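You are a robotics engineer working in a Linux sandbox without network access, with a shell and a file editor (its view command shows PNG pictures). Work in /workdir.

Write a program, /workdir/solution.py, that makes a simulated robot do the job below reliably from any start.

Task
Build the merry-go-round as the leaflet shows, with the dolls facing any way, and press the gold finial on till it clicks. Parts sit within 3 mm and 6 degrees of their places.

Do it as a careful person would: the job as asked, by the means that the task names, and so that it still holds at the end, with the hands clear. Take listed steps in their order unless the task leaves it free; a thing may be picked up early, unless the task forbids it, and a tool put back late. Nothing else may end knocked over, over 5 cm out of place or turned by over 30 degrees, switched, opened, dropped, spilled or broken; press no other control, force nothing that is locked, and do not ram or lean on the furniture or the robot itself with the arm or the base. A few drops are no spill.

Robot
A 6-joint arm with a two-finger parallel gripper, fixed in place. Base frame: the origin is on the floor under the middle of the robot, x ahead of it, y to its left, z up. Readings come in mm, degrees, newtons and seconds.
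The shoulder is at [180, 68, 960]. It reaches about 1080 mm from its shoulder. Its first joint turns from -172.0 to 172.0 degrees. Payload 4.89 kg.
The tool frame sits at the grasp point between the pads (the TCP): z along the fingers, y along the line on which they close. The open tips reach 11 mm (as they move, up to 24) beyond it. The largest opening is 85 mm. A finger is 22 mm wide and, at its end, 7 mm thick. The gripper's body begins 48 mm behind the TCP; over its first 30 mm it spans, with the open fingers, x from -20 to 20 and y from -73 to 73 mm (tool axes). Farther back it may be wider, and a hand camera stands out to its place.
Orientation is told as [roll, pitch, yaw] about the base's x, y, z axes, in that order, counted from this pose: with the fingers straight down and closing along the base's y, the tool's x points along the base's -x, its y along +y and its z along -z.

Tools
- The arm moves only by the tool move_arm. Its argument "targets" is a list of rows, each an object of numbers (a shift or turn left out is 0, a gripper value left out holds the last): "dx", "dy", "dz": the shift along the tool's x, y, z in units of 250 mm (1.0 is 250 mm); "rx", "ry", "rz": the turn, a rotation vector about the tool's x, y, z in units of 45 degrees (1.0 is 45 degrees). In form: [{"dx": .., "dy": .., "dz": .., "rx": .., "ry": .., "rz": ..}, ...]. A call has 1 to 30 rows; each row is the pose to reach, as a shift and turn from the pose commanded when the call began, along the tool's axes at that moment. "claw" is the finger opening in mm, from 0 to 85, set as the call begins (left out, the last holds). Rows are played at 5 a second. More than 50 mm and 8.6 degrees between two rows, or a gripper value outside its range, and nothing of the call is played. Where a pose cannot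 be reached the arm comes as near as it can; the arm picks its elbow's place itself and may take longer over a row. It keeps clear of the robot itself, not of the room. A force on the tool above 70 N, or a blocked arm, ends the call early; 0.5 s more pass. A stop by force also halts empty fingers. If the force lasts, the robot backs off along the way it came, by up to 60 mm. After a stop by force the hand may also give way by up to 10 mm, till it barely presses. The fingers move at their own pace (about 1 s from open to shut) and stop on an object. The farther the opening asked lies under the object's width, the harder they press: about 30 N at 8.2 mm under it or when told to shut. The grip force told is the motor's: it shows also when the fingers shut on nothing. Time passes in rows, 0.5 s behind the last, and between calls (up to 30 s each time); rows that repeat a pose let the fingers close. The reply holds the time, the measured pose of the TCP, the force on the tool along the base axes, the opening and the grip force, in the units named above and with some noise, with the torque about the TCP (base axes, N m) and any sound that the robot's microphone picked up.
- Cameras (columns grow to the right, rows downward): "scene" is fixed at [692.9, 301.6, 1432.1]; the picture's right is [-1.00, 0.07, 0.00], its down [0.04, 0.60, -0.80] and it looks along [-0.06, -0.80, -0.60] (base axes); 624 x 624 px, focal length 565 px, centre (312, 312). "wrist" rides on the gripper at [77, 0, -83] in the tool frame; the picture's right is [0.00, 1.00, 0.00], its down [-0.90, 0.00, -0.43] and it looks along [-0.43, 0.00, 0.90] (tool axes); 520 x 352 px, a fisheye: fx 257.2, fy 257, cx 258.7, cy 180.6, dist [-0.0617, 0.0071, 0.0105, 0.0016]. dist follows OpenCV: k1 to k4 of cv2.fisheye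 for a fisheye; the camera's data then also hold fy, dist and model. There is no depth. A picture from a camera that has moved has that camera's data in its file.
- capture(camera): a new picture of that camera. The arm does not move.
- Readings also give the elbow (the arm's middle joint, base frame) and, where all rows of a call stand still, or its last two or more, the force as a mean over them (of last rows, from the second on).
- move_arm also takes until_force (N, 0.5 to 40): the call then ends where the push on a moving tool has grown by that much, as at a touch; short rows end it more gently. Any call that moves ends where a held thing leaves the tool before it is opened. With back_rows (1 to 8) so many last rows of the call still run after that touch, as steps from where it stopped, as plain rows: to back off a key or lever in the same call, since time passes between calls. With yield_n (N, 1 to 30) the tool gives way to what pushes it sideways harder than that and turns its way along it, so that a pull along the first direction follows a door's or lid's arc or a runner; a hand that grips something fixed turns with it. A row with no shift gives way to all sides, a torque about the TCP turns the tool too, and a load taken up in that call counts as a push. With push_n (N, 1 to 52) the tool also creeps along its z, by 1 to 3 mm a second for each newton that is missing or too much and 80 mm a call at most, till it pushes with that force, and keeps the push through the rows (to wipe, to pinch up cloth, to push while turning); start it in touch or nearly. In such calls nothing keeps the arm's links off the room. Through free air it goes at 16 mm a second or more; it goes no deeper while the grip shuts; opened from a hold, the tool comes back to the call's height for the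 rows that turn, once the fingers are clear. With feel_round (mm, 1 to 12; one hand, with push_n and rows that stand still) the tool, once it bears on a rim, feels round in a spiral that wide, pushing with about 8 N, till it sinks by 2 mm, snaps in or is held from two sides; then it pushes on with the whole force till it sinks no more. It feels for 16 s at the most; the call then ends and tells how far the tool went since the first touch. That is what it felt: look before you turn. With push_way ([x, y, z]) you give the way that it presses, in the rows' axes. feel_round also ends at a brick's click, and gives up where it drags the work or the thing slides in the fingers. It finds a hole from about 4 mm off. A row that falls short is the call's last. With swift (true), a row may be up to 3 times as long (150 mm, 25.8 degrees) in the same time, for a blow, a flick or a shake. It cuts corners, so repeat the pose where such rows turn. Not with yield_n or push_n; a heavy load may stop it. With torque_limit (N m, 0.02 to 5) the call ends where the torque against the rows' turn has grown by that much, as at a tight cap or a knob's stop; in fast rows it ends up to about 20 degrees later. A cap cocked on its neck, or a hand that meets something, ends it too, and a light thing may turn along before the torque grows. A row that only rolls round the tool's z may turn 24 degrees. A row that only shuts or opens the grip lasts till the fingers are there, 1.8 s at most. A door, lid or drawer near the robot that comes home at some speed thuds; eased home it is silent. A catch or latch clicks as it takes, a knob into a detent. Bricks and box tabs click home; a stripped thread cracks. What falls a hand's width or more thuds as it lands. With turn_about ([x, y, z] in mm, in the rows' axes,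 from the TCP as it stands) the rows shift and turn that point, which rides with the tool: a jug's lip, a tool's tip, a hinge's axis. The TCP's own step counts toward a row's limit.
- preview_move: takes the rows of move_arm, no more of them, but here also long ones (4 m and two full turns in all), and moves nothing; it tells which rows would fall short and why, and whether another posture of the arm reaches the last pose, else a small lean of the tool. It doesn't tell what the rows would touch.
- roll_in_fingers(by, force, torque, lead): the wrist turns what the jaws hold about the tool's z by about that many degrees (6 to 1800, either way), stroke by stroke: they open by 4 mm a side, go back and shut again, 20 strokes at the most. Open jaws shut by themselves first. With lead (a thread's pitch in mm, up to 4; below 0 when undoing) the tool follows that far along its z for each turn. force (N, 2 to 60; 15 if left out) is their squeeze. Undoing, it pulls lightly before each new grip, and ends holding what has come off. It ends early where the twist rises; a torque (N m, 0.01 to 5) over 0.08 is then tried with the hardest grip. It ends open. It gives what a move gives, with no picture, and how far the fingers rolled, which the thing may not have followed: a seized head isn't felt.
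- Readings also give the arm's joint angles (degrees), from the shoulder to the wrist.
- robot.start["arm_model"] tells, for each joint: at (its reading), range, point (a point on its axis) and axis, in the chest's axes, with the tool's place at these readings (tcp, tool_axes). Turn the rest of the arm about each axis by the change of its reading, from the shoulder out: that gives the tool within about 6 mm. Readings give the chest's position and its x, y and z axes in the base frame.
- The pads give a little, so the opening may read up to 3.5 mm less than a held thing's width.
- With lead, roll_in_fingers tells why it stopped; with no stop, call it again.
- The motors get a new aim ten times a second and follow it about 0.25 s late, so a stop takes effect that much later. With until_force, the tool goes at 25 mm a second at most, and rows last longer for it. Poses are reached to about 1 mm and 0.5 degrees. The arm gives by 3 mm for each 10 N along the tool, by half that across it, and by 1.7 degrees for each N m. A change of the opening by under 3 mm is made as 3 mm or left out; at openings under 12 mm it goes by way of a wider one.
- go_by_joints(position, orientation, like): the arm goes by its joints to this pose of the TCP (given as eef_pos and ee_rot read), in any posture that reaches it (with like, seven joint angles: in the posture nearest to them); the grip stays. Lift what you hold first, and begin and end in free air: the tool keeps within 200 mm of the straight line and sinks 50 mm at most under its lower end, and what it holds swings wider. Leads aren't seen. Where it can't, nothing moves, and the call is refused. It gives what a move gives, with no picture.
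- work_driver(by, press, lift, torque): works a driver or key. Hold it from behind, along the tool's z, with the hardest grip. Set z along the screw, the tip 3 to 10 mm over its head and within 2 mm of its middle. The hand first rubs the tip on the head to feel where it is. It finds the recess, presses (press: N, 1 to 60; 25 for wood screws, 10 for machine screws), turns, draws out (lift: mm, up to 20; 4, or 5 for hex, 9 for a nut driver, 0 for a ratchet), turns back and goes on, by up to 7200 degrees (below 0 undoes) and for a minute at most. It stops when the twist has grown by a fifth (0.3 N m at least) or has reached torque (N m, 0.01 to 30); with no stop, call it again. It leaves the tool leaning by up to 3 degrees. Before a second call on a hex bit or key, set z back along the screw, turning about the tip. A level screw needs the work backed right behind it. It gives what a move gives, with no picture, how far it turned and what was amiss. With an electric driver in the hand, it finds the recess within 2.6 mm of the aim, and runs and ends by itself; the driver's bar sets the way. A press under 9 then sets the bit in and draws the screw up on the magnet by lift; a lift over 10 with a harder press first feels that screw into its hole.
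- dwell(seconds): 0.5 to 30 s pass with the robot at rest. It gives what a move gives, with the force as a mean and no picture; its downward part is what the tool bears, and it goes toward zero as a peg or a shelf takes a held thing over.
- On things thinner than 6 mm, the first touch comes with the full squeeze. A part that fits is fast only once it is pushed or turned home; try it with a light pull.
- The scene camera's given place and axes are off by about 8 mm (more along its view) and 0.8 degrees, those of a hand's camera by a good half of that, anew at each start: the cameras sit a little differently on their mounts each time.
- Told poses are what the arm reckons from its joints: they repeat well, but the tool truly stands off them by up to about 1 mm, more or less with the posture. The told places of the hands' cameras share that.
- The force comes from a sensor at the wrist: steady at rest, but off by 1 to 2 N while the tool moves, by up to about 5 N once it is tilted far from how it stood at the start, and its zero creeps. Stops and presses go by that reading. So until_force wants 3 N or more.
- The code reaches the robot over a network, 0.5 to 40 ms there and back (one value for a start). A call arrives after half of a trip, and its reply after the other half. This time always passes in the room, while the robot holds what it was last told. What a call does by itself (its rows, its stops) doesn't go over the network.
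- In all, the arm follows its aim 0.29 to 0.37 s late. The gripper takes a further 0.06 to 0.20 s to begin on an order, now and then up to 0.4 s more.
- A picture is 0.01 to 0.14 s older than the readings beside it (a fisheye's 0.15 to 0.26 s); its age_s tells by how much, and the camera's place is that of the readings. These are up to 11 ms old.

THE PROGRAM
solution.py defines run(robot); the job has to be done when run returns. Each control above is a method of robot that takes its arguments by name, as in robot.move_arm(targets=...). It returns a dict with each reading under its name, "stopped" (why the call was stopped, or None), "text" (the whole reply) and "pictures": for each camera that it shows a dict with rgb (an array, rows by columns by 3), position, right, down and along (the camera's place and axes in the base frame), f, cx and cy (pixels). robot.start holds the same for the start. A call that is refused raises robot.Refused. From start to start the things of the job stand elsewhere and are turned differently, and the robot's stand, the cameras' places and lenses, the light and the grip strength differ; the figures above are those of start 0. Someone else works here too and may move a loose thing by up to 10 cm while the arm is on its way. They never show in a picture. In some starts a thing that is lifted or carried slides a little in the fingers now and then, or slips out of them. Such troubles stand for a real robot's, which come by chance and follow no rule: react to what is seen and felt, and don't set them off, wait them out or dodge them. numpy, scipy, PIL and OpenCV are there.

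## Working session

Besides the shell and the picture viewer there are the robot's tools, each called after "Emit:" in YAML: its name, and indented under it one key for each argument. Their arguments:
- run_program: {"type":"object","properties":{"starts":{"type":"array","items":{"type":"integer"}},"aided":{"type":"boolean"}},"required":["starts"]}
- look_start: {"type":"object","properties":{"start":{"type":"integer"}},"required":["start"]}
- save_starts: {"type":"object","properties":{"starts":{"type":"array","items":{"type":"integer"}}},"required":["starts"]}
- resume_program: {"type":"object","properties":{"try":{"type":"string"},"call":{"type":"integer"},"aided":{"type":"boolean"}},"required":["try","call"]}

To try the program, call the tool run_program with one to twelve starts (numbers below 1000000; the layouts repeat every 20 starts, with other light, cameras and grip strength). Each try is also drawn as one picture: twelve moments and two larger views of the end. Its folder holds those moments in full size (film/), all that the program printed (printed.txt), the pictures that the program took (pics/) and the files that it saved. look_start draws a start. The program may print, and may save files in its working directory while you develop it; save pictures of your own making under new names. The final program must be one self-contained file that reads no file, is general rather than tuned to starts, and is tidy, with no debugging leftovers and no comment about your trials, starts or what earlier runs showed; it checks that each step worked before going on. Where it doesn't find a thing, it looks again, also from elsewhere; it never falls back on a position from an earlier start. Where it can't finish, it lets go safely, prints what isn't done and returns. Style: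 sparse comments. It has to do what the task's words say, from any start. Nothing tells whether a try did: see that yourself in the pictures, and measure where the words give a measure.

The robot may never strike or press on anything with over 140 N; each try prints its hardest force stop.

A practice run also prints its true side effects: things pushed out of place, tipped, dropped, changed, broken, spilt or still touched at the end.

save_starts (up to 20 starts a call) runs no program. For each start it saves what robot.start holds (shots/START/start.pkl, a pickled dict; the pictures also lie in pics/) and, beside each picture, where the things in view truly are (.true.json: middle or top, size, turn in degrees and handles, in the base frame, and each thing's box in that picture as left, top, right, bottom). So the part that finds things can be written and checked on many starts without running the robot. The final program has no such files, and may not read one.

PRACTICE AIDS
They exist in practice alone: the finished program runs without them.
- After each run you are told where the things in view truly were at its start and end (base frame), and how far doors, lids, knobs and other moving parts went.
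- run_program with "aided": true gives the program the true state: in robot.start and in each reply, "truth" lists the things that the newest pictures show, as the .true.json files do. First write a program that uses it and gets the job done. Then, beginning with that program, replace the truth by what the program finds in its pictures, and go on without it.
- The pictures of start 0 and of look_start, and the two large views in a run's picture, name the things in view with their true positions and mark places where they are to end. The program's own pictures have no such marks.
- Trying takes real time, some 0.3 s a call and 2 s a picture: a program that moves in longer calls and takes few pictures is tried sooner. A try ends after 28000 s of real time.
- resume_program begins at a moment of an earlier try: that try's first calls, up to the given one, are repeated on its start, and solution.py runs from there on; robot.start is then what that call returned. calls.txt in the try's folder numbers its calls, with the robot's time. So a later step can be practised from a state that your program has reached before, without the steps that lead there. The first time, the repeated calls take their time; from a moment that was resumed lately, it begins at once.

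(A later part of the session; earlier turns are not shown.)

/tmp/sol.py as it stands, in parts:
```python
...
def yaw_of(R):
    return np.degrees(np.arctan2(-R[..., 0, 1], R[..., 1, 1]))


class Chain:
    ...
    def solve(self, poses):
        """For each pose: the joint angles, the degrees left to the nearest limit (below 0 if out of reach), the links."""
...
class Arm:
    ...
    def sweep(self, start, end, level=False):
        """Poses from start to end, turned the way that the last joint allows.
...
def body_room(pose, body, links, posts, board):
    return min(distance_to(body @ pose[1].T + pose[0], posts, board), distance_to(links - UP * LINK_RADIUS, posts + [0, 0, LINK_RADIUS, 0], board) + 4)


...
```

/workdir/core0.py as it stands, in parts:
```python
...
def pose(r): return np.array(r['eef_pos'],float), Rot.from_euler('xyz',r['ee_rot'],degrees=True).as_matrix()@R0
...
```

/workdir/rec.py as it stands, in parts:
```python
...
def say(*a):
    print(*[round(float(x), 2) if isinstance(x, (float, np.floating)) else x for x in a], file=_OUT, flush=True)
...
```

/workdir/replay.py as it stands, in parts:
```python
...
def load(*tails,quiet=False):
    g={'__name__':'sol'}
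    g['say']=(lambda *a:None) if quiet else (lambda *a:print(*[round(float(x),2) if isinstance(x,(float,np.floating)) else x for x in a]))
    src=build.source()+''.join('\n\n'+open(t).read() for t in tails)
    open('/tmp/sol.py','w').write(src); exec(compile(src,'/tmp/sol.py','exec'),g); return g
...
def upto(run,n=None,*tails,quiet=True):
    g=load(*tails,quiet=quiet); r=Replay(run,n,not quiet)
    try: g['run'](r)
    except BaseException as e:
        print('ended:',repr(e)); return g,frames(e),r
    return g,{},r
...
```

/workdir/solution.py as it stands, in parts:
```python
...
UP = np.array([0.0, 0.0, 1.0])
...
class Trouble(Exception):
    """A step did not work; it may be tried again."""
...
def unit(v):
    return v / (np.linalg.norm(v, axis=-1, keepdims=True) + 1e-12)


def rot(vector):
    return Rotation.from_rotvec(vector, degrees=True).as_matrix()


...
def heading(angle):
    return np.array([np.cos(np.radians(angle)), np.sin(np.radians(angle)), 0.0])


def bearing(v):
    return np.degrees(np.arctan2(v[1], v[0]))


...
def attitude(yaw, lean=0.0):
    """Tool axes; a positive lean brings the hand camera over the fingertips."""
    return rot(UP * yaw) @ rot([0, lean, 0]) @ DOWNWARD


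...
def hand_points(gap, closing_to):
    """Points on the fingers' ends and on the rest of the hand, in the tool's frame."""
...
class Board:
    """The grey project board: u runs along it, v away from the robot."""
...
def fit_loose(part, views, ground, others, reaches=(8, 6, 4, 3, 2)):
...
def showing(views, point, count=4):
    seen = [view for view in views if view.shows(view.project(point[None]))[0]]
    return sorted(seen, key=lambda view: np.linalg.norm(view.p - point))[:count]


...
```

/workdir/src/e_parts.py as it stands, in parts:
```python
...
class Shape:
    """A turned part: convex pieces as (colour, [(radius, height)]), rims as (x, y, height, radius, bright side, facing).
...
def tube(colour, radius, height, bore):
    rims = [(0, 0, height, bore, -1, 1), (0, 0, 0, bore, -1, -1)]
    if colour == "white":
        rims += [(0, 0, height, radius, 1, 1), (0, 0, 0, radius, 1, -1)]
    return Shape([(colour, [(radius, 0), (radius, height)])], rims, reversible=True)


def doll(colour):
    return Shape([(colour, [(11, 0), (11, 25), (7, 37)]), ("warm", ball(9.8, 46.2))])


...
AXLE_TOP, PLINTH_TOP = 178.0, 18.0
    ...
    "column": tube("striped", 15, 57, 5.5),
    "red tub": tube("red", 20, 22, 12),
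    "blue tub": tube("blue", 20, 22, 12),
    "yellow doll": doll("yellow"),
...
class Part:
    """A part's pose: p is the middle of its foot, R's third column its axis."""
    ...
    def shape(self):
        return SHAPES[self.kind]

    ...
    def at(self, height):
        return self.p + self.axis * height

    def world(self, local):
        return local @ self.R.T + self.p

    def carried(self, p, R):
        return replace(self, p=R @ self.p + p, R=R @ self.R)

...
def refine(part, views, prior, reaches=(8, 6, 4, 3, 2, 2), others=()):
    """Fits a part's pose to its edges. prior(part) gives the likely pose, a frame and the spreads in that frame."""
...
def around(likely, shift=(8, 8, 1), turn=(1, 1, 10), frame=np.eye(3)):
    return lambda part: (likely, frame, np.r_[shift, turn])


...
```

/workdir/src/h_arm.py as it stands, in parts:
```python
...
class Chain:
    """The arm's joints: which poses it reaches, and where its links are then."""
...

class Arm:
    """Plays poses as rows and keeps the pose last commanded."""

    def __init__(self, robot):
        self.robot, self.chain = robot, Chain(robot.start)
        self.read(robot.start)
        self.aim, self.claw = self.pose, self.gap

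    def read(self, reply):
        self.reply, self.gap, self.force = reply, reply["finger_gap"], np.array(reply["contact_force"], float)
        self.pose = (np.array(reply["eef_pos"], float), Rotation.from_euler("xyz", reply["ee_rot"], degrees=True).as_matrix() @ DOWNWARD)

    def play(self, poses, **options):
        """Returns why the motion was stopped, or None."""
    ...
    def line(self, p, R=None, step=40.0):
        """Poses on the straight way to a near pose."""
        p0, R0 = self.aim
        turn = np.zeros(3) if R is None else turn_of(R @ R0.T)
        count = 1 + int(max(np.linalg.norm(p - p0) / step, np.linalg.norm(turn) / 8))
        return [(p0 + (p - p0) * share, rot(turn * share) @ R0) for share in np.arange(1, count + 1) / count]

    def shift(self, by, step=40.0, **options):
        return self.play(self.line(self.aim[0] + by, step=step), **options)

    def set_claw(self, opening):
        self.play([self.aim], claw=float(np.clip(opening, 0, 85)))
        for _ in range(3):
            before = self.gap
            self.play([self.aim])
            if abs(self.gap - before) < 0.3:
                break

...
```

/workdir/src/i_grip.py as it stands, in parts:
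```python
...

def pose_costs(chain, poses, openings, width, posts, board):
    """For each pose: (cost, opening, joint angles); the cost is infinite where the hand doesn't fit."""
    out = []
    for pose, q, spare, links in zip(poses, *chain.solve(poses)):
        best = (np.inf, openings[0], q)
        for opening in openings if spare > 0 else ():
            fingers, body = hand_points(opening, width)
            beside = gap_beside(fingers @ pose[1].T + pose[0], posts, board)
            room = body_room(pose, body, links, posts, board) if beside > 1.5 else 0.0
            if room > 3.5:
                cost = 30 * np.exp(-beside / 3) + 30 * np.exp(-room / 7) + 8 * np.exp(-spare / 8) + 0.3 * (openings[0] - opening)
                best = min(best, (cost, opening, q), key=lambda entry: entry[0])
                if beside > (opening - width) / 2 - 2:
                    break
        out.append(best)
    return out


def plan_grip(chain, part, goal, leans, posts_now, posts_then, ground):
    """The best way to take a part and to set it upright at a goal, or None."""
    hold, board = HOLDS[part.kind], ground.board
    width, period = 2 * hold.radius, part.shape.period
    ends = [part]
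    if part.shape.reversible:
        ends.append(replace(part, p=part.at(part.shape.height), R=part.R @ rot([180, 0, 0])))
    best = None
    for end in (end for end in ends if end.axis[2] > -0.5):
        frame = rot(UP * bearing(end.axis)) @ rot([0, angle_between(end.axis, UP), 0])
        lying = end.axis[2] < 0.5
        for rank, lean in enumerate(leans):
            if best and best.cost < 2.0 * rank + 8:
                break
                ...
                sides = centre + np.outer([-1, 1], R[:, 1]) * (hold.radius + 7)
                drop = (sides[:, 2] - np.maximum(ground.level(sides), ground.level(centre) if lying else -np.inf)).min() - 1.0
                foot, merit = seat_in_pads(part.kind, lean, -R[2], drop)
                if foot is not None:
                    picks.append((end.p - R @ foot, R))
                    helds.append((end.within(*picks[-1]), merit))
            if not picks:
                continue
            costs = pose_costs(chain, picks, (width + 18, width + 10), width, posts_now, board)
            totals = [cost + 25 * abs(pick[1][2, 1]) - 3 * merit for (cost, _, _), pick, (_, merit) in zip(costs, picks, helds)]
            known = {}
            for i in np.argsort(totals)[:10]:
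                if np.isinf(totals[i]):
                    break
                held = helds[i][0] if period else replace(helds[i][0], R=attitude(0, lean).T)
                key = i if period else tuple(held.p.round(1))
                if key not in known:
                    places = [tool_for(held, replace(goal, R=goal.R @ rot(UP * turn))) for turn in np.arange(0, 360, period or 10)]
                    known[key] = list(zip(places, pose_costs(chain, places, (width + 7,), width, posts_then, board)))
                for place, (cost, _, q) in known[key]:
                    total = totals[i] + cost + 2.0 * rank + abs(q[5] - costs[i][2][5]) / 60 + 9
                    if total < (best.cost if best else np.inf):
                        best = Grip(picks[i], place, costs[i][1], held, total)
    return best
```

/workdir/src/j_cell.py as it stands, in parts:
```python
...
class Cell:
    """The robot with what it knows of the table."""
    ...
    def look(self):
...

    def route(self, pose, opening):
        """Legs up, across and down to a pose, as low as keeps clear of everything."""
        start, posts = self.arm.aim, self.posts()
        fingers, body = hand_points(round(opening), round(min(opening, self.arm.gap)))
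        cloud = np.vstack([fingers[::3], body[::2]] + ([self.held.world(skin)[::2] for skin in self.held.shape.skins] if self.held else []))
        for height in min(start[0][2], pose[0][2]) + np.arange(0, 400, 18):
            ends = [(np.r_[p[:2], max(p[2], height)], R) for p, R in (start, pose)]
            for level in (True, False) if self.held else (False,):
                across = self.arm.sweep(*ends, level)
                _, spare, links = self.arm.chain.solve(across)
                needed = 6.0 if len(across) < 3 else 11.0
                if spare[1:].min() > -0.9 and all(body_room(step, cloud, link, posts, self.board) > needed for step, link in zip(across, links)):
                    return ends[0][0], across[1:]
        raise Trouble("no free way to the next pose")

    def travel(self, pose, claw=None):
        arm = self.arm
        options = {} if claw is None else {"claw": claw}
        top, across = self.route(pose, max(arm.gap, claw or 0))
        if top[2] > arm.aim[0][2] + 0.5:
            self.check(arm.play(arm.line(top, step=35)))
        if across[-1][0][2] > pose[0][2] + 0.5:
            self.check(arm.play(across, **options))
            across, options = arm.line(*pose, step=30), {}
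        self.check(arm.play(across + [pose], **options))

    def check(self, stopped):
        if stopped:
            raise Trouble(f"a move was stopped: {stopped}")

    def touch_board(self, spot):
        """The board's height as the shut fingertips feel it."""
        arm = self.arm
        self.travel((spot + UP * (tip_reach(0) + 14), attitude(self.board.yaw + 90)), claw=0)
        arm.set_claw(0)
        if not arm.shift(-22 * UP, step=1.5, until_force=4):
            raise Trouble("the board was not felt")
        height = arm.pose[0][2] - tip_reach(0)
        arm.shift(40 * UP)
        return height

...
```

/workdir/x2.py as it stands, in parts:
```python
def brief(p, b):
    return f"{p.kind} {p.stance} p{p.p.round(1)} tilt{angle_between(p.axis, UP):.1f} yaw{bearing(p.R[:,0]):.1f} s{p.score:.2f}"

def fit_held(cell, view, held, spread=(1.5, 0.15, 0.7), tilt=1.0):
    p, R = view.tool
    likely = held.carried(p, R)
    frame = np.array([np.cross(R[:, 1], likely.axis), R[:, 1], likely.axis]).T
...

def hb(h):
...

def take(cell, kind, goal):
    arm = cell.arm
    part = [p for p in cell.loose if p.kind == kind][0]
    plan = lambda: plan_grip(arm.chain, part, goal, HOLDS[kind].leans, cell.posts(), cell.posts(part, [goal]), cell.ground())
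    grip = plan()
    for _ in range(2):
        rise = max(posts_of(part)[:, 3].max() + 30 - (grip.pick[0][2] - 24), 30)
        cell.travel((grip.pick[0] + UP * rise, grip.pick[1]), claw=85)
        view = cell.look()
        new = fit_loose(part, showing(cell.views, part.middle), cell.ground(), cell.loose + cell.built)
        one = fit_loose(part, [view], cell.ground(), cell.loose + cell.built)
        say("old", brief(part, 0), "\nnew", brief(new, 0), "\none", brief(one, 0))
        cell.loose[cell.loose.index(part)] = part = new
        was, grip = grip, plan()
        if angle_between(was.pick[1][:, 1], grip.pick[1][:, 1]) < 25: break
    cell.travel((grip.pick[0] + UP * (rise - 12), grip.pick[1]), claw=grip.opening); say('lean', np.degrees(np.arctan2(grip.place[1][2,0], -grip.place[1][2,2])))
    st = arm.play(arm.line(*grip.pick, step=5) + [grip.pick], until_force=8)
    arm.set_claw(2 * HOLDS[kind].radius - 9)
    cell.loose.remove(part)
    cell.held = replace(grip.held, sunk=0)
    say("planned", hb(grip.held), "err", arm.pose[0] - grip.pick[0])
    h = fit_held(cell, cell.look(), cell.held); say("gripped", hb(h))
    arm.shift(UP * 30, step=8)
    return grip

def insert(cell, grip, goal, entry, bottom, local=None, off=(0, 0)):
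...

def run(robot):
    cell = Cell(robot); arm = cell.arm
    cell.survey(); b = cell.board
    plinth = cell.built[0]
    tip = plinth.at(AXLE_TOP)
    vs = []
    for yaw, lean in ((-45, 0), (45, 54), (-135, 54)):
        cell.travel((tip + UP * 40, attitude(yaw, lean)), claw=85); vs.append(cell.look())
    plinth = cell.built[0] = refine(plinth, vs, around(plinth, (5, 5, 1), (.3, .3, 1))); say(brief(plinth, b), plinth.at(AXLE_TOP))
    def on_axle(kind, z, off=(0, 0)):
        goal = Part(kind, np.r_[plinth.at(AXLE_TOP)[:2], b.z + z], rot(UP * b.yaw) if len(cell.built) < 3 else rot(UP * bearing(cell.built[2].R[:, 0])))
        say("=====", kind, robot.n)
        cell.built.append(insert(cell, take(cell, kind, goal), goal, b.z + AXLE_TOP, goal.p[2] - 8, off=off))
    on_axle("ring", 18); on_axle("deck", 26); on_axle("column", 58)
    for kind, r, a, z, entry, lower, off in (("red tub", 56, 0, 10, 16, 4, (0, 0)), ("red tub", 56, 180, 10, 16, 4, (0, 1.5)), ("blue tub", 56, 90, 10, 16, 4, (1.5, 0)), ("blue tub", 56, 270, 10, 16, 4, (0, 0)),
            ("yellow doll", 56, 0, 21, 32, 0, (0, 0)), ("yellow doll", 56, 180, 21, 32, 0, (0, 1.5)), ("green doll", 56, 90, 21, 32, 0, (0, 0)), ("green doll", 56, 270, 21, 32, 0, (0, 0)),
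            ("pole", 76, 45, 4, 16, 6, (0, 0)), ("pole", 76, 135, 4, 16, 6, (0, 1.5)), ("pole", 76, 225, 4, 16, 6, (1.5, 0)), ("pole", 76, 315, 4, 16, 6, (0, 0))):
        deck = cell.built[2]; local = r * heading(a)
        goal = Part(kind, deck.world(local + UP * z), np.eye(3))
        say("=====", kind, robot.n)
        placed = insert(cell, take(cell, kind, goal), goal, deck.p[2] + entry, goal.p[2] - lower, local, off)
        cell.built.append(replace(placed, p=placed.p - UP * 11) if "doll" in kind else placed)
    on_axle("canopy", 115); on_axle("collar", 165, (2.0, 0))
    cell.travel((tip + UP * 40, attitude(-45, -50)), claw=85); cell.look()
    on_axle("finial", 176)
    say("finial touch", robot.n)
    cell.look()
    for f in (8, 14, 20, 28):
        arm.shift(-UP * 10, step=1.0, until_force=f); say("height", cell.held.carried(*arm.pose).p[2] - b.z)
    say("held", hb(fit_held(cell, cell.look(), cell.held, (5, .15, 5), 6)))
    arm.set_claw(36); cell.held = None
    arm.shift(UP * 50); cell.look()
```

Emit:
run_program:
  starts: [0]
  aided: true

```text
start 0: the program ran to its end; ended at 444 s after 224 calls; force stops 0; side effects: none; picture: runs/010_start0/film.png
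truly, at the start (base frame, mm): bearing ring middle [490.0, -858.0, 752.0], turned 162.0 degrees; round deck middle [841.0, -354.0, 764.0], turned -135.0 degrees; striped centre column middle [273.0, -746.0, 768.0], turned -176.0 degrees; red tub middle [691.0, -210.0, 759.0], turned 145.0 degrees; yellow peg doll middle [389.0, -621.0, 776.0], turned -158.0 degrees; canopy pole middle [902.0, -195.0, 790.0], turned -135.0 degrees; blue tub middle [774.0, -188.0, 759.0], turned -135.0 degrees; green peg doll middle [471.0, -495.0, 776.0], turned -152.0 degrees; canopy pole middle [933.0, -226.0, 790.0], turned -135.0 degrees; red tub middle [742.0, -267.0, 759.0], turned 126.0 degrees; yellow peg doll middle [458.0, -567.0, 776.0], turned -150.0 degrees; canopy pole middle [965.0, -258.0, 790.0], turned -135.0 degrees; blue tub middle [527.0, -433.0, 759.0], turned -92.0 degrees; green peg doll middle [417.0, -771.0, 776.0], turned -27.0 degrees; canopy pole middle [997.0, -290.0, 790.0], turned -135.0 degrees; striped canopy middle [513.0, -682.0, 773.0], turned -135.0 degrees
truly, at the end (base frame, mm): round deck middle [672.0, -511.0, 790.0], turned -130.0 degrees; striped centre column middle [672.0, -511.0, 834.0], turned -135.0 degrees; red tub middle [708.0, -467.0, 795.0], turned 129.0 degrees; yellow peg doll middle [635.0, -554.0, 817.0], turned -144.0 degrees; canopy pole middle [902.0, -195.0, 790.0], turned -135.0 degrees; blue tub middle [716.0, -547.0, 795.0], turned -143.0 degrees; green peg doll middle [471.0, -495.0, 776.0], turned -152.0 degrees; canopy pole middle [933.0, -227.0, 790.0], turned -135.0 degrees; red tub middle [635.0, -554.0, 795.0], turned 110.0 degrees; yellow peg doll middle [708.0, -467.0, 817.0], turned -21.0 degrees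; canopy pole middle [965.0, -258.0, 790.0], turned -135.0 degrees; blue tub middle [629.0, -475.0, 795.0], turned -88.0 degrees; green peg doll middle [715.0, -547.0, 817.0], turned -38.0 degrees; canopy pole middle [997.0, -290.0, 790.0], turned -135.0 degrees; striped canopy middle [512.0, -682.0, 773.0], turned -135.0 degrees; blue collar middle [380.0, -743.0, 753.0], turned 113.0 degrees
l, kind, goal), goal, deck.p[2] + entry, goal.p[2] - lower, local, off)
                          ~~~~^^^^^^^^^^^^^^^^^^
  File "solution.py", line 1259, in take
    cell.travel((grip.pick[0] + UP * rise, grip.pick[1]), claw=85)
    ~~~~~~~~~~~^^^^^^^^^^^^^^^^^^^^^^^^^^^^^^^^^^^^^^^^^^^^^^^^^^^
  File "solution.py", line 1185, in travel
    top, across = self.route(pose, max(arm.gap, claw or 0))
                  ~~~~~~~~~~^^^^^^^^^^^^^^^^^^^^^^^^^^^^^^^
  File "solution.py", line 1180, in route
    raise Trouble("no free way to the next pose")
<run_path>.Trouble: no free way to the next pose
```

```bash
cd /workdir && sed -n '/===== ring/,$p' runs/010_start0/trace.txt | grep -v "capture\|^old\|^new" | grep -E "^[a-z=]|TOUCH|stopped|heard|yield|feel|push" | cut -c1-230 | head -150
```

```text
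===== ring 27
one ring upright p[ 488.9 -858.   748. ] tilt0.1 yaw-0.0 s0.86
lean 54.0
planned foot[-13.14   0.    23.42] lean54.0 ay0.0 s0.81 err [1.42 0.03 0.13]
gripped foot[-13.06  -0.09  25.13] lean54.2 ay0.0 s0.82
picture pose - reading [-0.1   1.09 -0.29]
hover foot[-12.43  -0.28  23.91] lean54.6 ay0.0 s0.69 | loose foot[-14.99  -0.25  28.2 ] lean51.4 ay-0.0 s0.72
bias [0.11 0.22 0.  ] off (0, 0)
foot [ -0.17  -0.08 146.68] height 164.68 below entry 13.32
  #42 t104.5 n27 {'until_force': 10, 'yield_n': 2.5} [671.6, -497.5, 802.1] [-0.5, 54.6, 84.7] F [3.9, 1.3, -2.2] g 39.1 23.0    
slid [ 0.01 -0.38 11.78] height 29.78
  #43 t107.0 n10 {'until_force': 6} [671.7, -497.7, 789.3] [-0.5, 54.5, 84.7] F [3.4, 1.4, -1.7] g 39.1 23.4 stopped in row 10: TOUCH   
foot [ 0.11 -0.54 -1.04] height 16.96
===== deck 46
one deck upright p[ 840.8 -353.7  748.1] tilt0.1 yaw-45.2 s0.75
lean 50.0
planned foot[-24.77   0.    34.07] lean50.0 ay-0.0 s0.69 err [ 0.38  0.65 -0.63]
gripped foot[-23.91  -0.12  34.87] lean49.9 ay0.2 s0.75
picture pose - reading [-0.07  1.23 -0.13]
hover foot[-24.    -0.1   34.86] lean49.8 ay0.2 s0.64 | loose foot[-24.    -0.1   34.89] lean49.8 ay0.2 s0.64
bias [0.76 0.32 0.  ] off (0, 0)
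foot [ -0.21   0.43 139.  ] height 165.0 below entry 13.0
  #61 t140.5 n26 {'until_force': 10, 'yield_n': 2.5} [672.2, -498.3, 827.5] [0.1, 50.0, 82.7] F [6.0, -0.4, -2.1] g 29.6 24.7    
slid [-0.14 -0.09 12.38] height 38.38
  #62 t143.1 n11 {'until_force': 6} [672.0, -498.1, 814.2] [0.3, 50.1, 82.8] F [3.6, 0.1, -1.5] g 29.6 24.3 stopped in row 10: TOUCH   
foot [-0.45  0.05 -0.9 ] height 25.1
===== column 65
one column upright p[ 272.7 -745.5  740.2] tilt0.0 yaw-0.2 s0.81
one column upright p[ 273.3 -746.   740.2] tilt0.0 yaw-0.2 s0.75
lean 45.0
planned foot[-22.98   0.    28.8 ] lean45.0 ay0.0 s0.81 err [-0.34 -0.25 -0.38]
gripped foot[-23.8    0.01  29.16] lean45.4 ay-0.2 s0.64
picture pose - reading [-0.12  0.92 -0.19]
hover foot[-23.91   0.01  29.01] lean45.4 ay-0.1 s0.72 | loose foot[-27.89   0.05  24.94] lean51.4 ay-0.1 s0.77
bias [-0.1  0.2  0. ] off (0, 0)
  #82 t189.7 n13 {'until_force': 4} [671.3, -505.4, 951.3] [0.5, 44.9, 85.2] F [3.0, 1.1, -1.5] g 28.9 26.4 stopped in row 13: TOUCH   
foot [ -0.2    0.5  107.54] height 165.54 below entry 12.46
  #83 t190.7 n20 {'until_force': 10, 'yield_n': 2.5} [671.2, -505.0, 950.6] [0.0, 44.9, 84.9] F [2.3, 1.8, -1.7] g 28.9 26.2 stopped in row 3: TOUCH   
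slid [ -0.07   0.88 106.84] height 164.84
  #84 t195.2 n19 {'until_force': 10, 'yield_n': 2.5} [671.1, -505.3, 856.5] [-0.1, 44.9, 84.8] F [2.7, 4.3, -0.2] g 28.9 26.1    
slid [-0.12  0.57 12.74] height 70.74
  #85 t197.6 n11 {'until_force': 6} [671.0, -505.3, 843.7] [-0.1, 45.1, 84.8] F [3.6, 1.3, -0.8] g 28.9 26.1 stopped in row 9: TOUCH   
foot [-0.24  0.44 -0.05] height 57.95
===== red tub 88
one red tub upright p[ 740.3 -267.4  748. ] tilt0.3 yaw0.0 s0.82
lean 0.0
planned foot[-2.    0.   31.27] lean0.0 ay0.0 s0.84 err [ 0.23 -0.73 -0.12]
gripped foot[-1.11 -0.   31.82] lean0.2 ay0.0 s0.83
picture pose - reading [-0.77  0.29  0.56]
hover foot[-0.57 -0.08 31.73] lean-0.4 ay-0.1 s0.58 | loose foot[-0.62 -0.07 31.98] lean-0.6 ay-0.1 s0.58
deck upright p[ 669.9 -508.4  773.4] tilt0.1 yaw-135.5 s0.81
bias [ 0.37 -0.33  0.  ] off (0, 0)
  #103 t228.8 n10 {'until_force': 4} [630.3, -547.7, 815.0] [0.0, -0.1, -110.0] F [0.7, 0.1, 0.8] g 39.5 29.4 stopped in row 10: TOUCH   
foot [ 0.11 -0.6  -0.16] height 34.94 below entry 6.16
===== red tub 106
one red tub upright p[ 690.6 -210.5  748. ] tilt0.3 yaw-0.0 s0.79
lean 0.0
planned foot[-2.   -0.   31.27] lean0.0 ay0.0 s0.82 err [ 0.    0.05 -1.1 ]
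gripped foot[-2.85 -0.19 31.47] lean0.5 ay-0.2 s0.77
picture pose - reading [0.17 0.18 0.18]
hover foot[-2.71 -0.1  31.85] lean-0.3 ay-0.1 s0.65 | loose foot[-4.2  -0.12 33.61] lean-0.0 ay-0.1 s0.64
deck upright p[ 670.5 -508.8  773.4] tilt0.1 yaw-135.9 s0.89
bias [-0.17 -0.04  0.  ] off (0, 1.5)
  #122 t259.1 n10 {'until_force': 4} [707.0, -469.7, 813.1] [-0.2, -0.1, 19.8] F [0.0, 0.1, 1.7] g 38.8 20.2 stopped in row 10: TOUCH   
foot [-1.03  0.92 -2.17] height 32.92 below entry 8.16
===== blue tub 125
one blue tub upright p[ 773.4 -187.9  747.9] tilt0.1 yaw0.0 s0.85
lean 0.0
planned foot[-2.   -0.   31.27] lean0.0 ay0.0 s0.84 err [-0.53  0.43  0.6 ]
gripped foot[-2.14 -0.05 31.36] lean0.0 ay-0.0 s0.88
picture pose - reading [-0.1  -0.21  0.68]
hover foot[-2.42 -0.09 31.46] lean0.4 ay-0.0 s0.82 | loose foot[-2.66 -0.08 31.7 ] lean0.6 ay-0.1 s0.82
deck upright p[ 670.1 -509.2  773.6] tilt0.3 yaw-134.2 s0.81
bias [0.32 0.57 0.  ] off (1.5, 0)
  #140 t288.8 n10 {'until_force': 4} [710.5, -547.2, 818.7] [-0.1, 0.4, -70.1] F [-0.5, 0.8, 0.6] g 39.1 29.0 stopped in row 8: TOUCH   
foot [ 0.89 -1.18  3.78] height 38.88 below entry 2.18
  #141 t298.7 n3 {'push_n': 8, 'feel_round': 3, 'push_way': [-0.007813128088052991, 0.0008569489400488469, 0.9999691098568965]} [713.3, -545.3, 814.2] [-0.3, 0.8, -69.3] F [0.4, -0.6, 1.5] g 38.8 27.9 stopped in row 3: it sank and
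felt [ 3.54  0.9  -0.73] height 34.37
===== blue tub 144
one blue tub upright p[ 526.2 -432.7  747.9] tilt0.2 yaw-0.0 s0.88
lean 0.0
planned foot[-2.   -0.   31.27] lean0.0 ay0.0 s0.83 err [-0.4   0.15 -0.2 ]
gripped foot[-2.09 -0.05 31.16] lean0.1 ay-0.0 s0.86
picture pose - reading [-0.61 -0.16  0.51]
hover foot[-2.64 -0.07 31.17] lean1.2 ay-0.1 s0.66 | loose foot[-3.03 -0.07 31.32] lean1.9 ay-0.1 s0.65
deck upright p[ 670.8 -510.7  773.8] tilt0.3 yaw-131.3 s0.82
bias [0.22 0.47 0.  ] off (0, 0)
  #160 t325.5 n10 {'until_force': 4} [628.6, -472.1, 815.5] [-0.1, 1.4, -80.0] F [0.2, 0.4, 1.0] g 39.5 29.4 stopped in row 9: TOUCH   
foot [ 0.12 -0.33  0.96] height 35.94 below entry 5.29
===== yellow doll 163
one yellow doll upright p[ 389.6 -620.9  748.2] tilt0.1 yaw-0.0 s0.63
lean 45.0
planned foot[-20.44  -0.    33.29] lean45.0 ay0.0 s0.77 err [-0.39  0.25  0.29]
gripped foot[-19.3    0.01  33.98] lean45.4 ay0.2 s0.71
picture pose - reading [-1.48  0.68 -0.18]
hover foot[-19.7   -0.01  33.96] lean45.1 ay0.0 s0.41 | loose foot[-19.18   0.    33.59] lean44.8 ay-0.0 s0.46
deck upright p[ 670.8 -510.8  773.7] tilt0.4 yaw-131.4 s0.87
bias [-0.08  0.64  0.  ] off (0, 0)
foot [0.02 0.24 0.68] height 47.24 below entry 10.25
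===== yellow doll 182
one yellow doll upright p[ 458.2 -568.   748.4] tilt0.3 yaw0.0 s0.51
one yellow doll upright p[ 458.4 -567.3  748.4] tilt0.3 yaw0.0 s0.61
lean 45.0
planned foot[-20.44  -0.    33.29] lean45.0 ay0.0 s0.78 err [-0.34  0.13  0.69]
gripped foot[-19.81  -0.21  33.22] lean45.7 ay0.4 s0.67
picture pose - reading [ 0.15  0.72 -0.09]
hover foot[-19.9   -0.01  33.73] lean45.0 ay0.0 s0.33 | loose foot[-18.33  -0.03  32.31] lean44.8 ay-0.0 s0.35
deck upright p[ 671.4 -510.5  773.7] tilt0.4 yaw-131.1 s0.88
bias [0.16 0.36 0.  ] off (0, 1.5)
foot [-0.86  0.86  0.01] height 46.22 below entry 11.1
===== green doll 204
one green doll upright p[ 416.5 -770.9  748.4] tilt0.4 yaw0.0 s0.67
lean 15.0
planned foot[-9.92  0.   37.71] lean15.0 ay0.0 s0.75 err [0.19 0.56 0.13]
gripped foot[-10.26  -0.17  37.84] lean16.0 ay0.1 s0.46
picture pose - reading [ 0.22  0.15 -0.09]
hover foot[-9.88 -0.13 37.85] lean15.7 ay0.1 s0.67 | loose foot[-8.45 -0.08 35.26] lean17.5 ay0.1 s0.66
deck upright p[ 671.4 -511.2  774.1] tilt0.3 yaw-130.1 s0.85
bias [-0.18  0.36  0.  ] off (0, 0)
foot [ 0.82  0.56 -0.35] height 46.25 below entry 11.17
===== green doll 224
```

View /workdir/runs/010_start0/film.png

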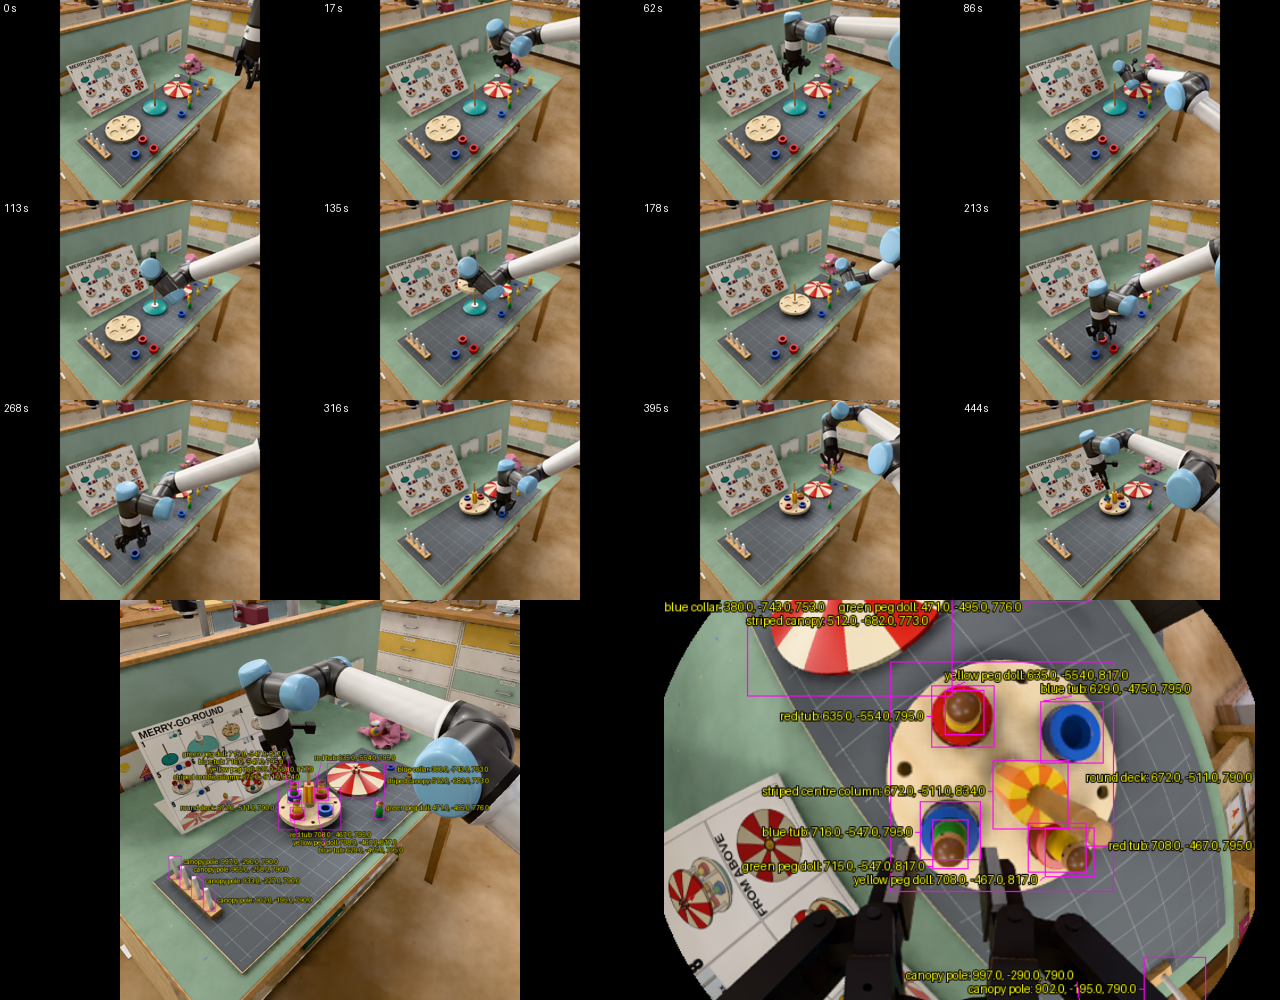

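```bash
cd /workdir
sed -n '/===== green doll 204/,$p' runs/010_start0/trace.txt | cut -c1-200 | head -60; grep -A12 "#141" runs/010_start0/trace.txt | head -3 | cut -c1-600
cat > /tmp/t.py <<'E'
from replay import *
g,fr,r=upto('010_start0',None,'x2.py')
globals().update({k:v for k,v in g.items() if not k.startswith('__')})
L=fr['route']; cell=L['self']; pose=L['pose']; start=L['start']
print(start[0],pose[0],yaw_of(start[1]),yaw_of(pose[1]),start[1][:,2],pose[1][:,2])
print(cell.arm.chain.solve([start,pose])[:2])
for height in min(start[0][2], pose[0][2]) + np.arange(0, 400, 36):
    ends = [(np.r_[p[:2], max(p[2], height)], R) for p, R in (start, pose)]
    across=cell.arm.sweep(*ends,False); _,spare,links=cell.arm.chain.solve(across)
    print(height, spare.round(0), np.round([body_room(s,L['cloud'],l,L['posts'],cell.board) for s,l in zip(across,links)]).min())
E
./py /tmp/t.py
```

```text
===== green doll 204
  #205 t414.7 n1  [714.4, -461.0, 912.1] [-0.1, 44.9, 40.0] F [0.9, 1.7, -0.7] g 29.3 0.0    
  #206 t417.7 n11 {'claw': 85} [416.0, -770.5, 912.2] [0.5, 15.9, 2.6] F [-0.2, 1.1, 0.2] g 85.1 0.0    
  #207 t418.9 n3  [416.5, -770.4, 858.4] [0.5, 15.9, 2.6] F [-0.4, 0.8, 1.0] g 85.1 0.1    
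  #208 capture
old green doll upright p[ 415.5 -770.8  748.4] tilt1.1 yaw0.0 s0.76 
new green doll upright p[ 415.8 -770.9  748.8] tilt0.7 yaw0.0 s0.75 
one green doll upright p[ 416.5 -770.9  748.4] tilt0.4 yaw0.0 s0.67
  #209 t422.3 n3 {'claw': 40} [416.5, -770.1, 847.4] [-0.3, 16.0, 15.2] F [0.1, 1.1, 0.6] g 39.9 0.1    
lean 15.0
  #210 t425.5 n13 {'until_force': 8} [416.6, -770.1, 787.7] [-0.3, 16.0, 15.2] F [0.1, 0.7, 0.8] g 39.9 0.0    
  #211 t427.6 n1 {'claw': 13.0} [416.6, -770.1, 787.9] [-0.3, 16.0, 15.2] F [-0.1, 0.7, 0.7] g 22.0 29.4  MF[-0.22, 0.71, 0.83]  
  #212 t428.5 n1  [416.6, -770.1, 787.9] [-0.3, 16.0, 15.1] F [-0.2, 0.7, 0.7] g 22.0 29.2  MF[-0.22, 0.7, 0.68]  
planned foot[-9.92  0.   37.71] lean15.0 ay0.0 s0.75 err [0.19 0.56 0.13]
  #213 capture
gripped foot[-10.26  -0.17  37.84] lean16.0 ay0.1 s0.46
  #214 t430.0 n4  [416.6, -770.0, 817.9] [-0.3, 15.9, 15.1] F [0.2, 0.8, 0.0] g 22.0 29.4    
  #215 t431.6 n3  [416.9, -770.4, 908.2] [-0.3, 15.9, 15.1] F [0.1, 0.8, 0.6] g 22.0 29.9    
  #216 t434.0 n9  [713.3, -546.1, 907.9] [-0.3, 14.9, 10.1] F [-0.2, 1.2, 0.5] g 22.0 29.7    
  #217 t435.3 n3  [713.6, -546.4, 858.9] [-0.2, 15.0, 10.1] F [0.3, 0.9, 0.2] g 22.0 29.2    
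  #218 capture
picture pose - reading [ 0.22  0.15 -0.09]
hover foot[-9.88 -0.13 37.85] lean15.7 ay0.1 s0.67 | loose foot[-8.45 -0.08 35.26] lean17.5 ay0.1 s0.66
deck upright p[ 671.4 -511.2  774.1] tilt0.3 yaw-130.1 s0.85
  #219 t436.7 n1  [714.8, -546.8, 853.4] [0.0, 15.5, 10.2] F [-0.2, 0.9, 0.5] g 22.0 29.2    
  #220 t437.9 n3  [714.7, -546.7, 848.7] [0.0, 15.5, 10.2] F [0.1, 1.0, 0.9] g 22.0 29.5    
bias [-0.18  0.36  0.  ] off (0, 0)
  #221 t440.6 n10 {'until_force': 4} [715.7, -546.5, 833.7] [0.0, 15.5, 10.2] F [-0.1, 1.0, 0.5] g 22.0 29.1    
foot [ 0.82  0.56 -0.35] height 46.25 below entry 11.17
  #222 t441.6 n1 {'claw': 29.0} [715.7, -546.4, 833.8] [0.0, 15.5, 10.2] F [-0.1, 1.2, 0.8] g 28.9 0.1  MF[0.01, 1.09, 0.52]  
  #223 t442.5 n1  [715.6, -546.5, 833.8] [0.0, 15.5, 10.2] F [-0.1, 1.1, 0.6] g 28.9 0.1  MF[-0.01, 1.06, 0.57]  
  #224 t444.1 n5  [714.6, -546.6, 893.7] [0.0, 15.4, 10.2] F [0.3, 1.1, 0.4] g 28.9 0.0    
===== green doll 224
Traceback (most recent call last):
  File "solution.py", line 1383, in run
    try: _run(r)
         ~~~~^^^
  File "solution.py", line 1338, in run
    placed = insert(cell, take(cell, kind, goal), goal, deck.p[2] + entry, goal.p[2] - lower, local, off)
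                          ~~~~^^^^^^^^^^^^^^^^^^
  File "solution.py", line 1259, in take
    cell.travel((grip.pick[0] + UP * rise, grip.pick[1]), claw=85)
    ~~~~~~~~~~~^^^^^^^^^^^^^^^^^^^^^^^^^^^^^^^^^^^^^^^^^^^^^^^^^^^
  File "solution.py", line 1185, in travel
    top, across = self.route(pose, max(arm.gap, claw or 0))
                  ~~~~~~~~~~^^^^^^^^^^^^^^^^^^^^^^^^^^^^^^^
  File "solution.py", line 1180, in route
    raise Trouble("no free way to the next pose")
<run_path>.Trouble: no free way to the next pose

  #141 t298.7 n3 {'push_n': 8, 'feel_round': 3, 'push_way': [-0.007813128088052991, 0.0008569489400488469, 0.9999691098568965]} [713.3, -545.3, 814.2] [-0.3, 0.8, -69.3] F [0.4, -0.6, 1.5] g 38.8 27.9 stopped in row 3: it sank and bears again, or is held from two sides; the commanded pose is now the measured one MF[-0.59, 1.01, 7.58] ['the tool went since the first touch: [3.0, 1.5, -3.1]'] 
felt [ 3.54  0.9  -0.73] height 34.37
  #142 t299.7 n1 {'claw': 47.0} [713.5, -545.1, 813.1] [-0.3, 0.8, -69.3] F [0.2, 0.0, 0.0] g 46.7 0.0  MF[0.13, -0.01, 0.73]  
ended: Trouble('no free way to the next pose')
[ 715.21 -547.5   894.05] [ 465.08 -502.9   859.04] 9.999141599861531 -121.17781644316308 [-0.27 -0.04 -0.96] [ 0.36  0.61 -0.7 ]
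(array([[-45.29,  69.83,  14.85,  75.47, 102.77, -54.29],
       [-74.69,  42.17,  76.55,  83.81,  59.17,  36.68]]), array([ 4.85, 39.17]))
859.0425760803506 [ 5. 15. 22. 27. 32. 36. 40. 43. 46. 49. 51. 54. 53. 51. 49. 47. 45. 43. 42. 40. 39.] 0.0
895.0425760803506 [ 5. 14. 21. 26. 31. 35. 39. 42. 45. 48. 50. 52. 53. 51. 49. 47. 45. 43. 42. 40. 39.] 0.0
931.0425760803506 [-1.  7. 16. 22. 27. 31. 35. 39. 42. 44. 47. 49. 52. 51. 49. 47. 45. 43. 42. 40. 39.] 4.0
967.0425760803506 [-1. -1.  8. 16. 22. 27. 31. 34. 38. 41. 43. 46. 48. 50. 49. 47. 45. 43. 42. 40. 39.] 21.0
1003.0425760803506 [-1. -1. -1.  6. 14. 20. 25. 29. 33. 36. 39. 42. 44. 46. 48. 47. 45. 43. 42. 40. 39.] 4.0
1039.0425760803505 [-1. -1. -1. -1.  1. 11. 18. 23. 27. 30. 34. 36. 39. 41. 43. 45. 45. 43. 42. 40. 39.] -26.0
1075.0425760803505 [-1. -1. -1. -1. -1. -1.  6. 13. 19. 23. 27. 30. 33. 36. 38. 40. 42. 43. 42. 40. 39.] -174.0
1111.0425760803505 [-1. -1. -1. -1. -1. -1. -1. -1.  6. 13. 18. 22. 26. 29. 31. 34. 36. 38. 39. 40. 39.] -260.0
1147.0425760803505 [-1. -1. -1. -1. -1. -1. -1. -1. -1. -1.  3. 10. 15. 19. 23. 26. 28. 30. 32. 34. 36.] -316.0
1183.0425760803505 [-1. -1. -1. -1. -1. -1. -1. -1. -1. -1. -1. -1. -1.  4. 10. 15. 18. 21. 23. 26. 27.] -355.0
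1219.0425760803505 [-1. -1. -1. -1. -1. -1. -1. -1. -1. -1. -1. -1. -1. -1. -1. -1. -1.  6. 10. 14. 16.] -382.0
1255.0425760803505 [-1. -1. -1. -1. -1. -1. -1. -1. -1. -1. -1. -1. -1. -1. -1. -1. -1. -1. -1. -1. -1.] -401.0
```

```bash
cd /workdir && cat > /tmp/t.py <<'E'
from replay import *
g,fr,r=upto('010_start0',None,'x2.py')
c=fr['run']['cell']
P=lambda ps:[dict(kind=p.kind,p=p.p,R=p.R,score=p.score,stance=p.stance,sunk=p.sunk) for p in ps]
pickle.dump(dict(loose=P(c.loose),built=P(c.built),fixtures=c.fixtures,rack=c.rack,mount=c.mount,x=c.board.x,grey=c.grey,camera=c.camera,start={k:r.start[k] for k in ('arm_model','chest position','chest axes')}),open('state.pkl','wb'))
print([p.kind for p in c.loose])
import glob,json
for s in range(20):
    t=json.load(open(f'shots/{s}/pics/000_scene.true.json'))['things']; p=[o for o in t if o['name']=='canopy pole'][0]['centre']
    pl=np.array([p[0]-230,p[1]-314.5]); print(s,pl,round(np.linalg.norm(pl-[180,68])),end=' | ')
E
./py /tmp/t.py; tail -5 runs/010_start0/calls.txt | cut -c1-150
```

```text
ended: Trouble('no free way to the next pose')
['canopy', 'green doll', 'collar', 'finial', 'pole', 'pole', 'pole', 'pole']
0 [ 672.  -509.5] 759 | 1 [ 530.  -509.5] 675 | 2 [ 495.  -544.5] 689 | 3 [ 495.  -402.5] 566 | 4 [ 565.  -544.5] 723 | 5 [ 601.  -579.5] 772 | 6 [ 565.  -473.5] 664 | 7 [ 672.  -438.5] 706 | 8 [ 601.  -509.5] 715 | 9 [ 530.  -508.5] 674 | 10 [ 672.  -508.5] 758 | 11 [ 530.  -438.5] 616 | 12 [ 495.  -473.5] 626 | 13 [ 530.  -509.5] 675 | 14 [ 672.  -508.5] 758 | 15 [ 530.  -438.5] 616 | 16 [ 495.  -402.5] 566 | 17 [ 636.  -544.5] 764 | 18 [ 495.  -544.5] 689 | 19 [ 530.  -438.5] 616 | 220 437.9 s move_arm
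221 440.6 s move_arm
222 441.6 s move_arm
223 442.5 s move_arm
224 444.1 s move_arm
```

```bash
cd /workdir && python3 - <<'E'
s=open('src/j_cell.py').read()
a=s.index("    def route(self"); b=s.index("    def check(self")
s=s[:a]+'''    def route(self, pose, opening):
        """The poses across that join the way up from here with the way down to a pose, clear of everything."""
        arm, posts = self.arm, self.posts()
        fingers, body = hand_points(round(opening), round(min(opening, arm.gap)))
        cloud = np.vstack([fingers[::3], body[::2]] + ([self.held.world(skin)[::2] for skin in self.held.shape.skins] if self.held else []))

        def free(poses, needed=11.0):
            _, spare, links = arm.chain.solve(poses)
            return spare[1:].min() > -0.9 and all(body_room(step, cloud, link, posts, self.board) > needed for step, link in zip(poses, links))

        def join(start, end, rises):
            for ends in ([(np.r_[p[:2], max(p[2], height)], R) for (p, R), height in zip((start, end), heights)] for heights in rises):
                for level in (True, False) if self.held else (False,):
                    across = arm.sweep(*ends, level)
                    if free(across, 6.0 if len(across) < 3 else 11.0):
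                        return across
            return None

        ceilings = [arm.chain.ceiling(end) for end in (arm.aim, pose)]
        heights = np.arange(min(arm.aim[0][2], pose[0][2]), self.board.z + 340, 18)
        across = join(arm.aim, pose, [np.minimum(height, ceilings) for height in heights])
        if across:
            return across
        middle = (arm.aim[0] + pose[0]) / 2
        outward = unit((middle - arm.chain.points[0]) * [1, 1, 0])
        for out, height, lean in ((640, 250, 0), (700, 300, 20), (560, 330, 0)):
            for yaw in (yaw_of(arm.aim[1]), yaw_of(pose[1]), bearing(outward)):
                via = (np.r_[(arm.chain.points[0] + outward * out)[:2], self.board.z + height], rot(np.cross(outward, UP) * lean) @ attitude(yaw))
                first = join(arm.aim, via, [(min(height, ceilings[0]), 0) for height in heights[::2]])
                second = first and join(via, pose, [(0, min(height, ceilings[1])) for height in heights[::2]])
                if second:
                    return first + second
        raise Trouble("no free way to the next pose")

    def travel(self, pose, claw=None):
        arm = self.arm
        options = {} if claw is None else {"claw": claw}
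        top, *across = self.route(pose, max(arm.gap, claw or 0))
        if top[0][2] > arm.aim[0][2] + 0.5:
            self.check(arm.play(arm.line(top[0], step=35)))
        if across[-1][0][2] > pose[0][2] + 0.5:
            self.check(arm.play(across, **options))
            across, options = arm.line(*pose, step=30), {}
        self.check(arm.play(across + [pose] * 3, **options))

'''+s[b:]
open('src/j_cell.py','w').write(s)
s=open('src/h_arm.py').read()
s=s.replace('''

class Arm:''','''
    def ceiling(self, pose):
        """How high the tool can rise straight from a pose."""
        rises = np.arange(0.0, 400, 15)
        spare = self.solve([(pose[0] + UP * rise, pose[1]) for rise in rises])[1]
        return pose[0][2] + rises[np.argmax(np.r_[spare[1:], -1] <= 0)]


class Arm:''')
open('src/h_arm.py','w').write(s)
s=open('src/i_grip.py').read()
s=s.replace('''def pose_costs(chain, poses, openings, width, posts, board):
    """For each pose: (cost, opening, joint angles); the cost is infinite where the hand doesn't fit."""
    out = []
    for pose, q, spare, links in zip(poses, *chain.solve(poses)):
''','''def pose_costs(chain, poses, lift, openings, width, posts, board):
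    """For each pose: (cost, opening, joint angles); the cost is infinite where the hand doesn't fit or can't rise by lift."""
    out = []
    angles, spares, all_links = chain.solve(poses)
    above = chain.solve([(p + UP * lift, R) for p, R in poses])[1]
    for pose, q, spare, links in zip(poses, angles, np.where(above > 0, np.minimum(spares, above + 5), -1), all_links):
''')
s=s.replace("pose_costs(chain, picks, (width + 18","pose_costs(chain, picks, 75, (width + 18")
s=s.replace("pose_costs(chain, places, (width + 7,)","pose_costs(chain, places, lift, (width + 7,)")
s=s.replace("    ends = [part]\n","    lift = max(board.z + AXLE_TOP + 20 - goal.p[2], 50)\n    ends = [part]\n")
open('src/i_grip.py','w').write(s)
s=open('src/e_parts.py').read()
s=s.replace('''"red tub": tube("red", 20, 22, 12),
    "blue tub": tube("blue", 20, 22, 12),''','''"red tub": tub("red"),
    "blue tub": tub("blue"),''').replace('''def doll(colour):''','''def tub(colour):
    return Shape([(colour, [(20, 0), (20, 22)])], [(0, 0, 22, 12, -1, 1)])


def doll(colour):''')
open('src/e_parts.py','w').write(s)
s=open('x2.py').read()
a=s.index("def run(robot)")
s=s[:a]+'''def run(robot):
    import pickle
    S = pickle.load(open("/workdir/state.pkl", "rb"))
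    class R0:
        start = dict(robot.start, **S["start"])
    cell = Cell.__new__(Cell); cell.robot = robot; arm = cell.arm = Arm.__new__(Arm)
    arm.robot, arm.chain = robot, Chain(R0.start); arm.read(robot.start); arm.aim, arm.claw = arm.pose, arm.gap
    cell.camera, cell.mount, cell.grey, cell.fixtures, cell.rack = S["camera"], S["mount"], S["grey"], S["fixtures"], S["rack"]
    b = cell.board = Board(S["x"]); cell.views = []; cell.held = None
    cell.loose = [Part(**p) for p in S["loose"]]; cell.built = [Part(**p) for p in S["built"]]
    plinth = cell.built[0]
    plinth.p[:2] = cell.built[2].p[:2] + [-0.3, 0.3]
    tip = plinth.at(AXLE_TOP)
    def on_axle(kind, z, off=(0, 0)):
        goal = Part(kind, np.r_[plinth.at(AXLE_TOP)[:2], b.z + z], rot(UP * bearing(cell.built[2].R[:, 0])))
        say("=====", kind, robot.n)
        cell.built.append(insert(cell, take(cell, kind, goal), goal, b.z + AXLE_TOP, goal.p[2] - 12, off=off))
    for kind, r, a, z, entry, lower, off in (("green doll", 56, 270, 21, 32, 0, (0, 0)),
            ("pole", 76, 45, 4, 16, 6, (0, 0)), ("pole", 76, 135, 4, 16, 6, (0, 1.0)), ("pole", 76, 225, 4, 16, 6, (1.0, 0)), ("pole", 76, 315, 4, 16, 6, (0, 0))):
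        deck = cell.built[2]; local = r * heading(a)
        goal = Part(kind, deck.world(local + UP * z), np.eye(3))
        say("=====", kind, robot.n)
        placed = insert(cell, take(cell, kind, goal), goal, deck.p[2] + entry, goal.p[2] - lower, local, off)
        cell.built.append(replace(placed, p=placed.p - UP * 6) if "doll" in kind else placed)
    vs = []
    for yaw, lean in ((-45, 0), (45, 54), (-135, 54)):
        cell.travel((tip + UP * 40, attitude(yaw, lean)), claw=85); vs.append(cell.look())
    deck = cell.built[2] = refine(cell.built[2], vs, around(cell.built[2], (2, 2, .7), (.4, .4, 4)), others=cell.built); say(brief(deck, 0))
    plinth.p[:2] = deck.p[:2]
    on_axle("canopy", 115); on_axle("collar", 165, (1.0, 0))
    cell.travel((tip + UP * 40, attitude(-45, -50)), claw=85); cell.look()
    on_axle("finial", 176)
    say("finial touch", robot.n)
    cell.look()
    for f in (8, 14, 20, 28):
        arm.shift(-UP * 10, step=1.0, until_force=f); say("height", cell.held.carried(*arm.pose).p[2] - b.z)
    say("held", hb(fit_held(cell, cell.look(), cell.held, (5, .15, 5), 6)))
    arm.set_claw(36); cell.held = None
    arm.shift(UP * 50); cell.look()
'''
s=s.replace('        new = fit_loose(part, showing(cell.views, part.middle)','        new = fit_loose(part, showing(cell.views, part.middle)[:2]')
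open('x3.py','w').write(s)
E
python3 - <<'E'
# embed the state: the try may not see /workdir
import base64
s=open('/workdir/x3.py').read()
s=s.replace('pickle.load(open("/workdir/state.pkl", "rb"))','pickle.loads(__import__("base64").b64decode("%s"))'%base64.b64encode(open('/workdir/state.pkl','rb').read()).decode())
open('/workdir/x3b.py','w').write(s)
E
python3 build.py x3b.py rec.py; wc -c solution.py
```

```text
97307 solution.py
```

Emit:
resume_program:
  try: "010_start0"
  call: 224
  aided: true

```text
start 0: the program ran to its end; ended at 789 s after 173 calls; force stops 0; side effects: none; picture: runs/011_start0/film.png
truly, at the start (base frame, mm): bearing ring middle [490.0, -858.0, 752.0], turned 162.0 degrees; round deck middle [841.0, -354.0, 764.0], turned -135.0 degrees; striped centre column middle [273.0, -746.0, 768.0], turned -176.0 degrees; red tub middle [691.0, -210.0, 759.0], turned 145.0 degrees; yellow peg doll middle [389.0, -621.0, 776.0], turned -158.0 degrees; canopy pole middle [902.0, -195.0, 790.0], turned -135.0 degrees; blue tub middle [774.0, -188.0, 759.0], turned -135.0 degrees; green peg doll middle [471.0, -495.0, 776.0], turned -152.0 degrees; canopy pole middle [933.0, -226.0, 790.0], turned -135.0 degrees; red tub middle [742.0, -267.0, 759.0], turned 126.0 degrees; yellow peg doll middle [458.0, -567.0, 776.0], turned -150.0 degrees; canopy pole middle [965.0, -258.0, 790.0], turned -135.0 degrees; blue tub middle [527.0, -433.0, 759.0], turned -92.0 degrees; green peg doll middle [417.0, -771.0, 776.0], turned -27.0 degrees; canopy pole middle [997.0, -290.0, 790.0], turned -135.0 degrees; striped canopy middle [513.0, -682.0, 773.0], turned -135.0 degrees
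truly, at the end (base frame, mm): round deck middle [666.0, -502.0, 790.0], turned -118.0 degrees; red tub middle [693.0, -453.0, 795.0], turned 137.0 degrees; canopy pole middle [739.0, -480.0, 820.0], turned 167.0 degrees; striped canopy middle [666.0, -502.0, 880.0], turned -118.0 degrees; blue collar middle [667.0, -502.0, 910.0], turned 136.0 degrees; gold finial middle [666.0, -502.0, 933.0], turned 97.0 degrees; merry-go-round plinth middle [666.0, -502.0, 837.0], turned -129.0 degrees; grey project board middle [640.0, -477.0, 752.0], turned -135.0 degrees; leaflet middle [929.0, -668.0, 873.0], turned -141.0 degrees
```

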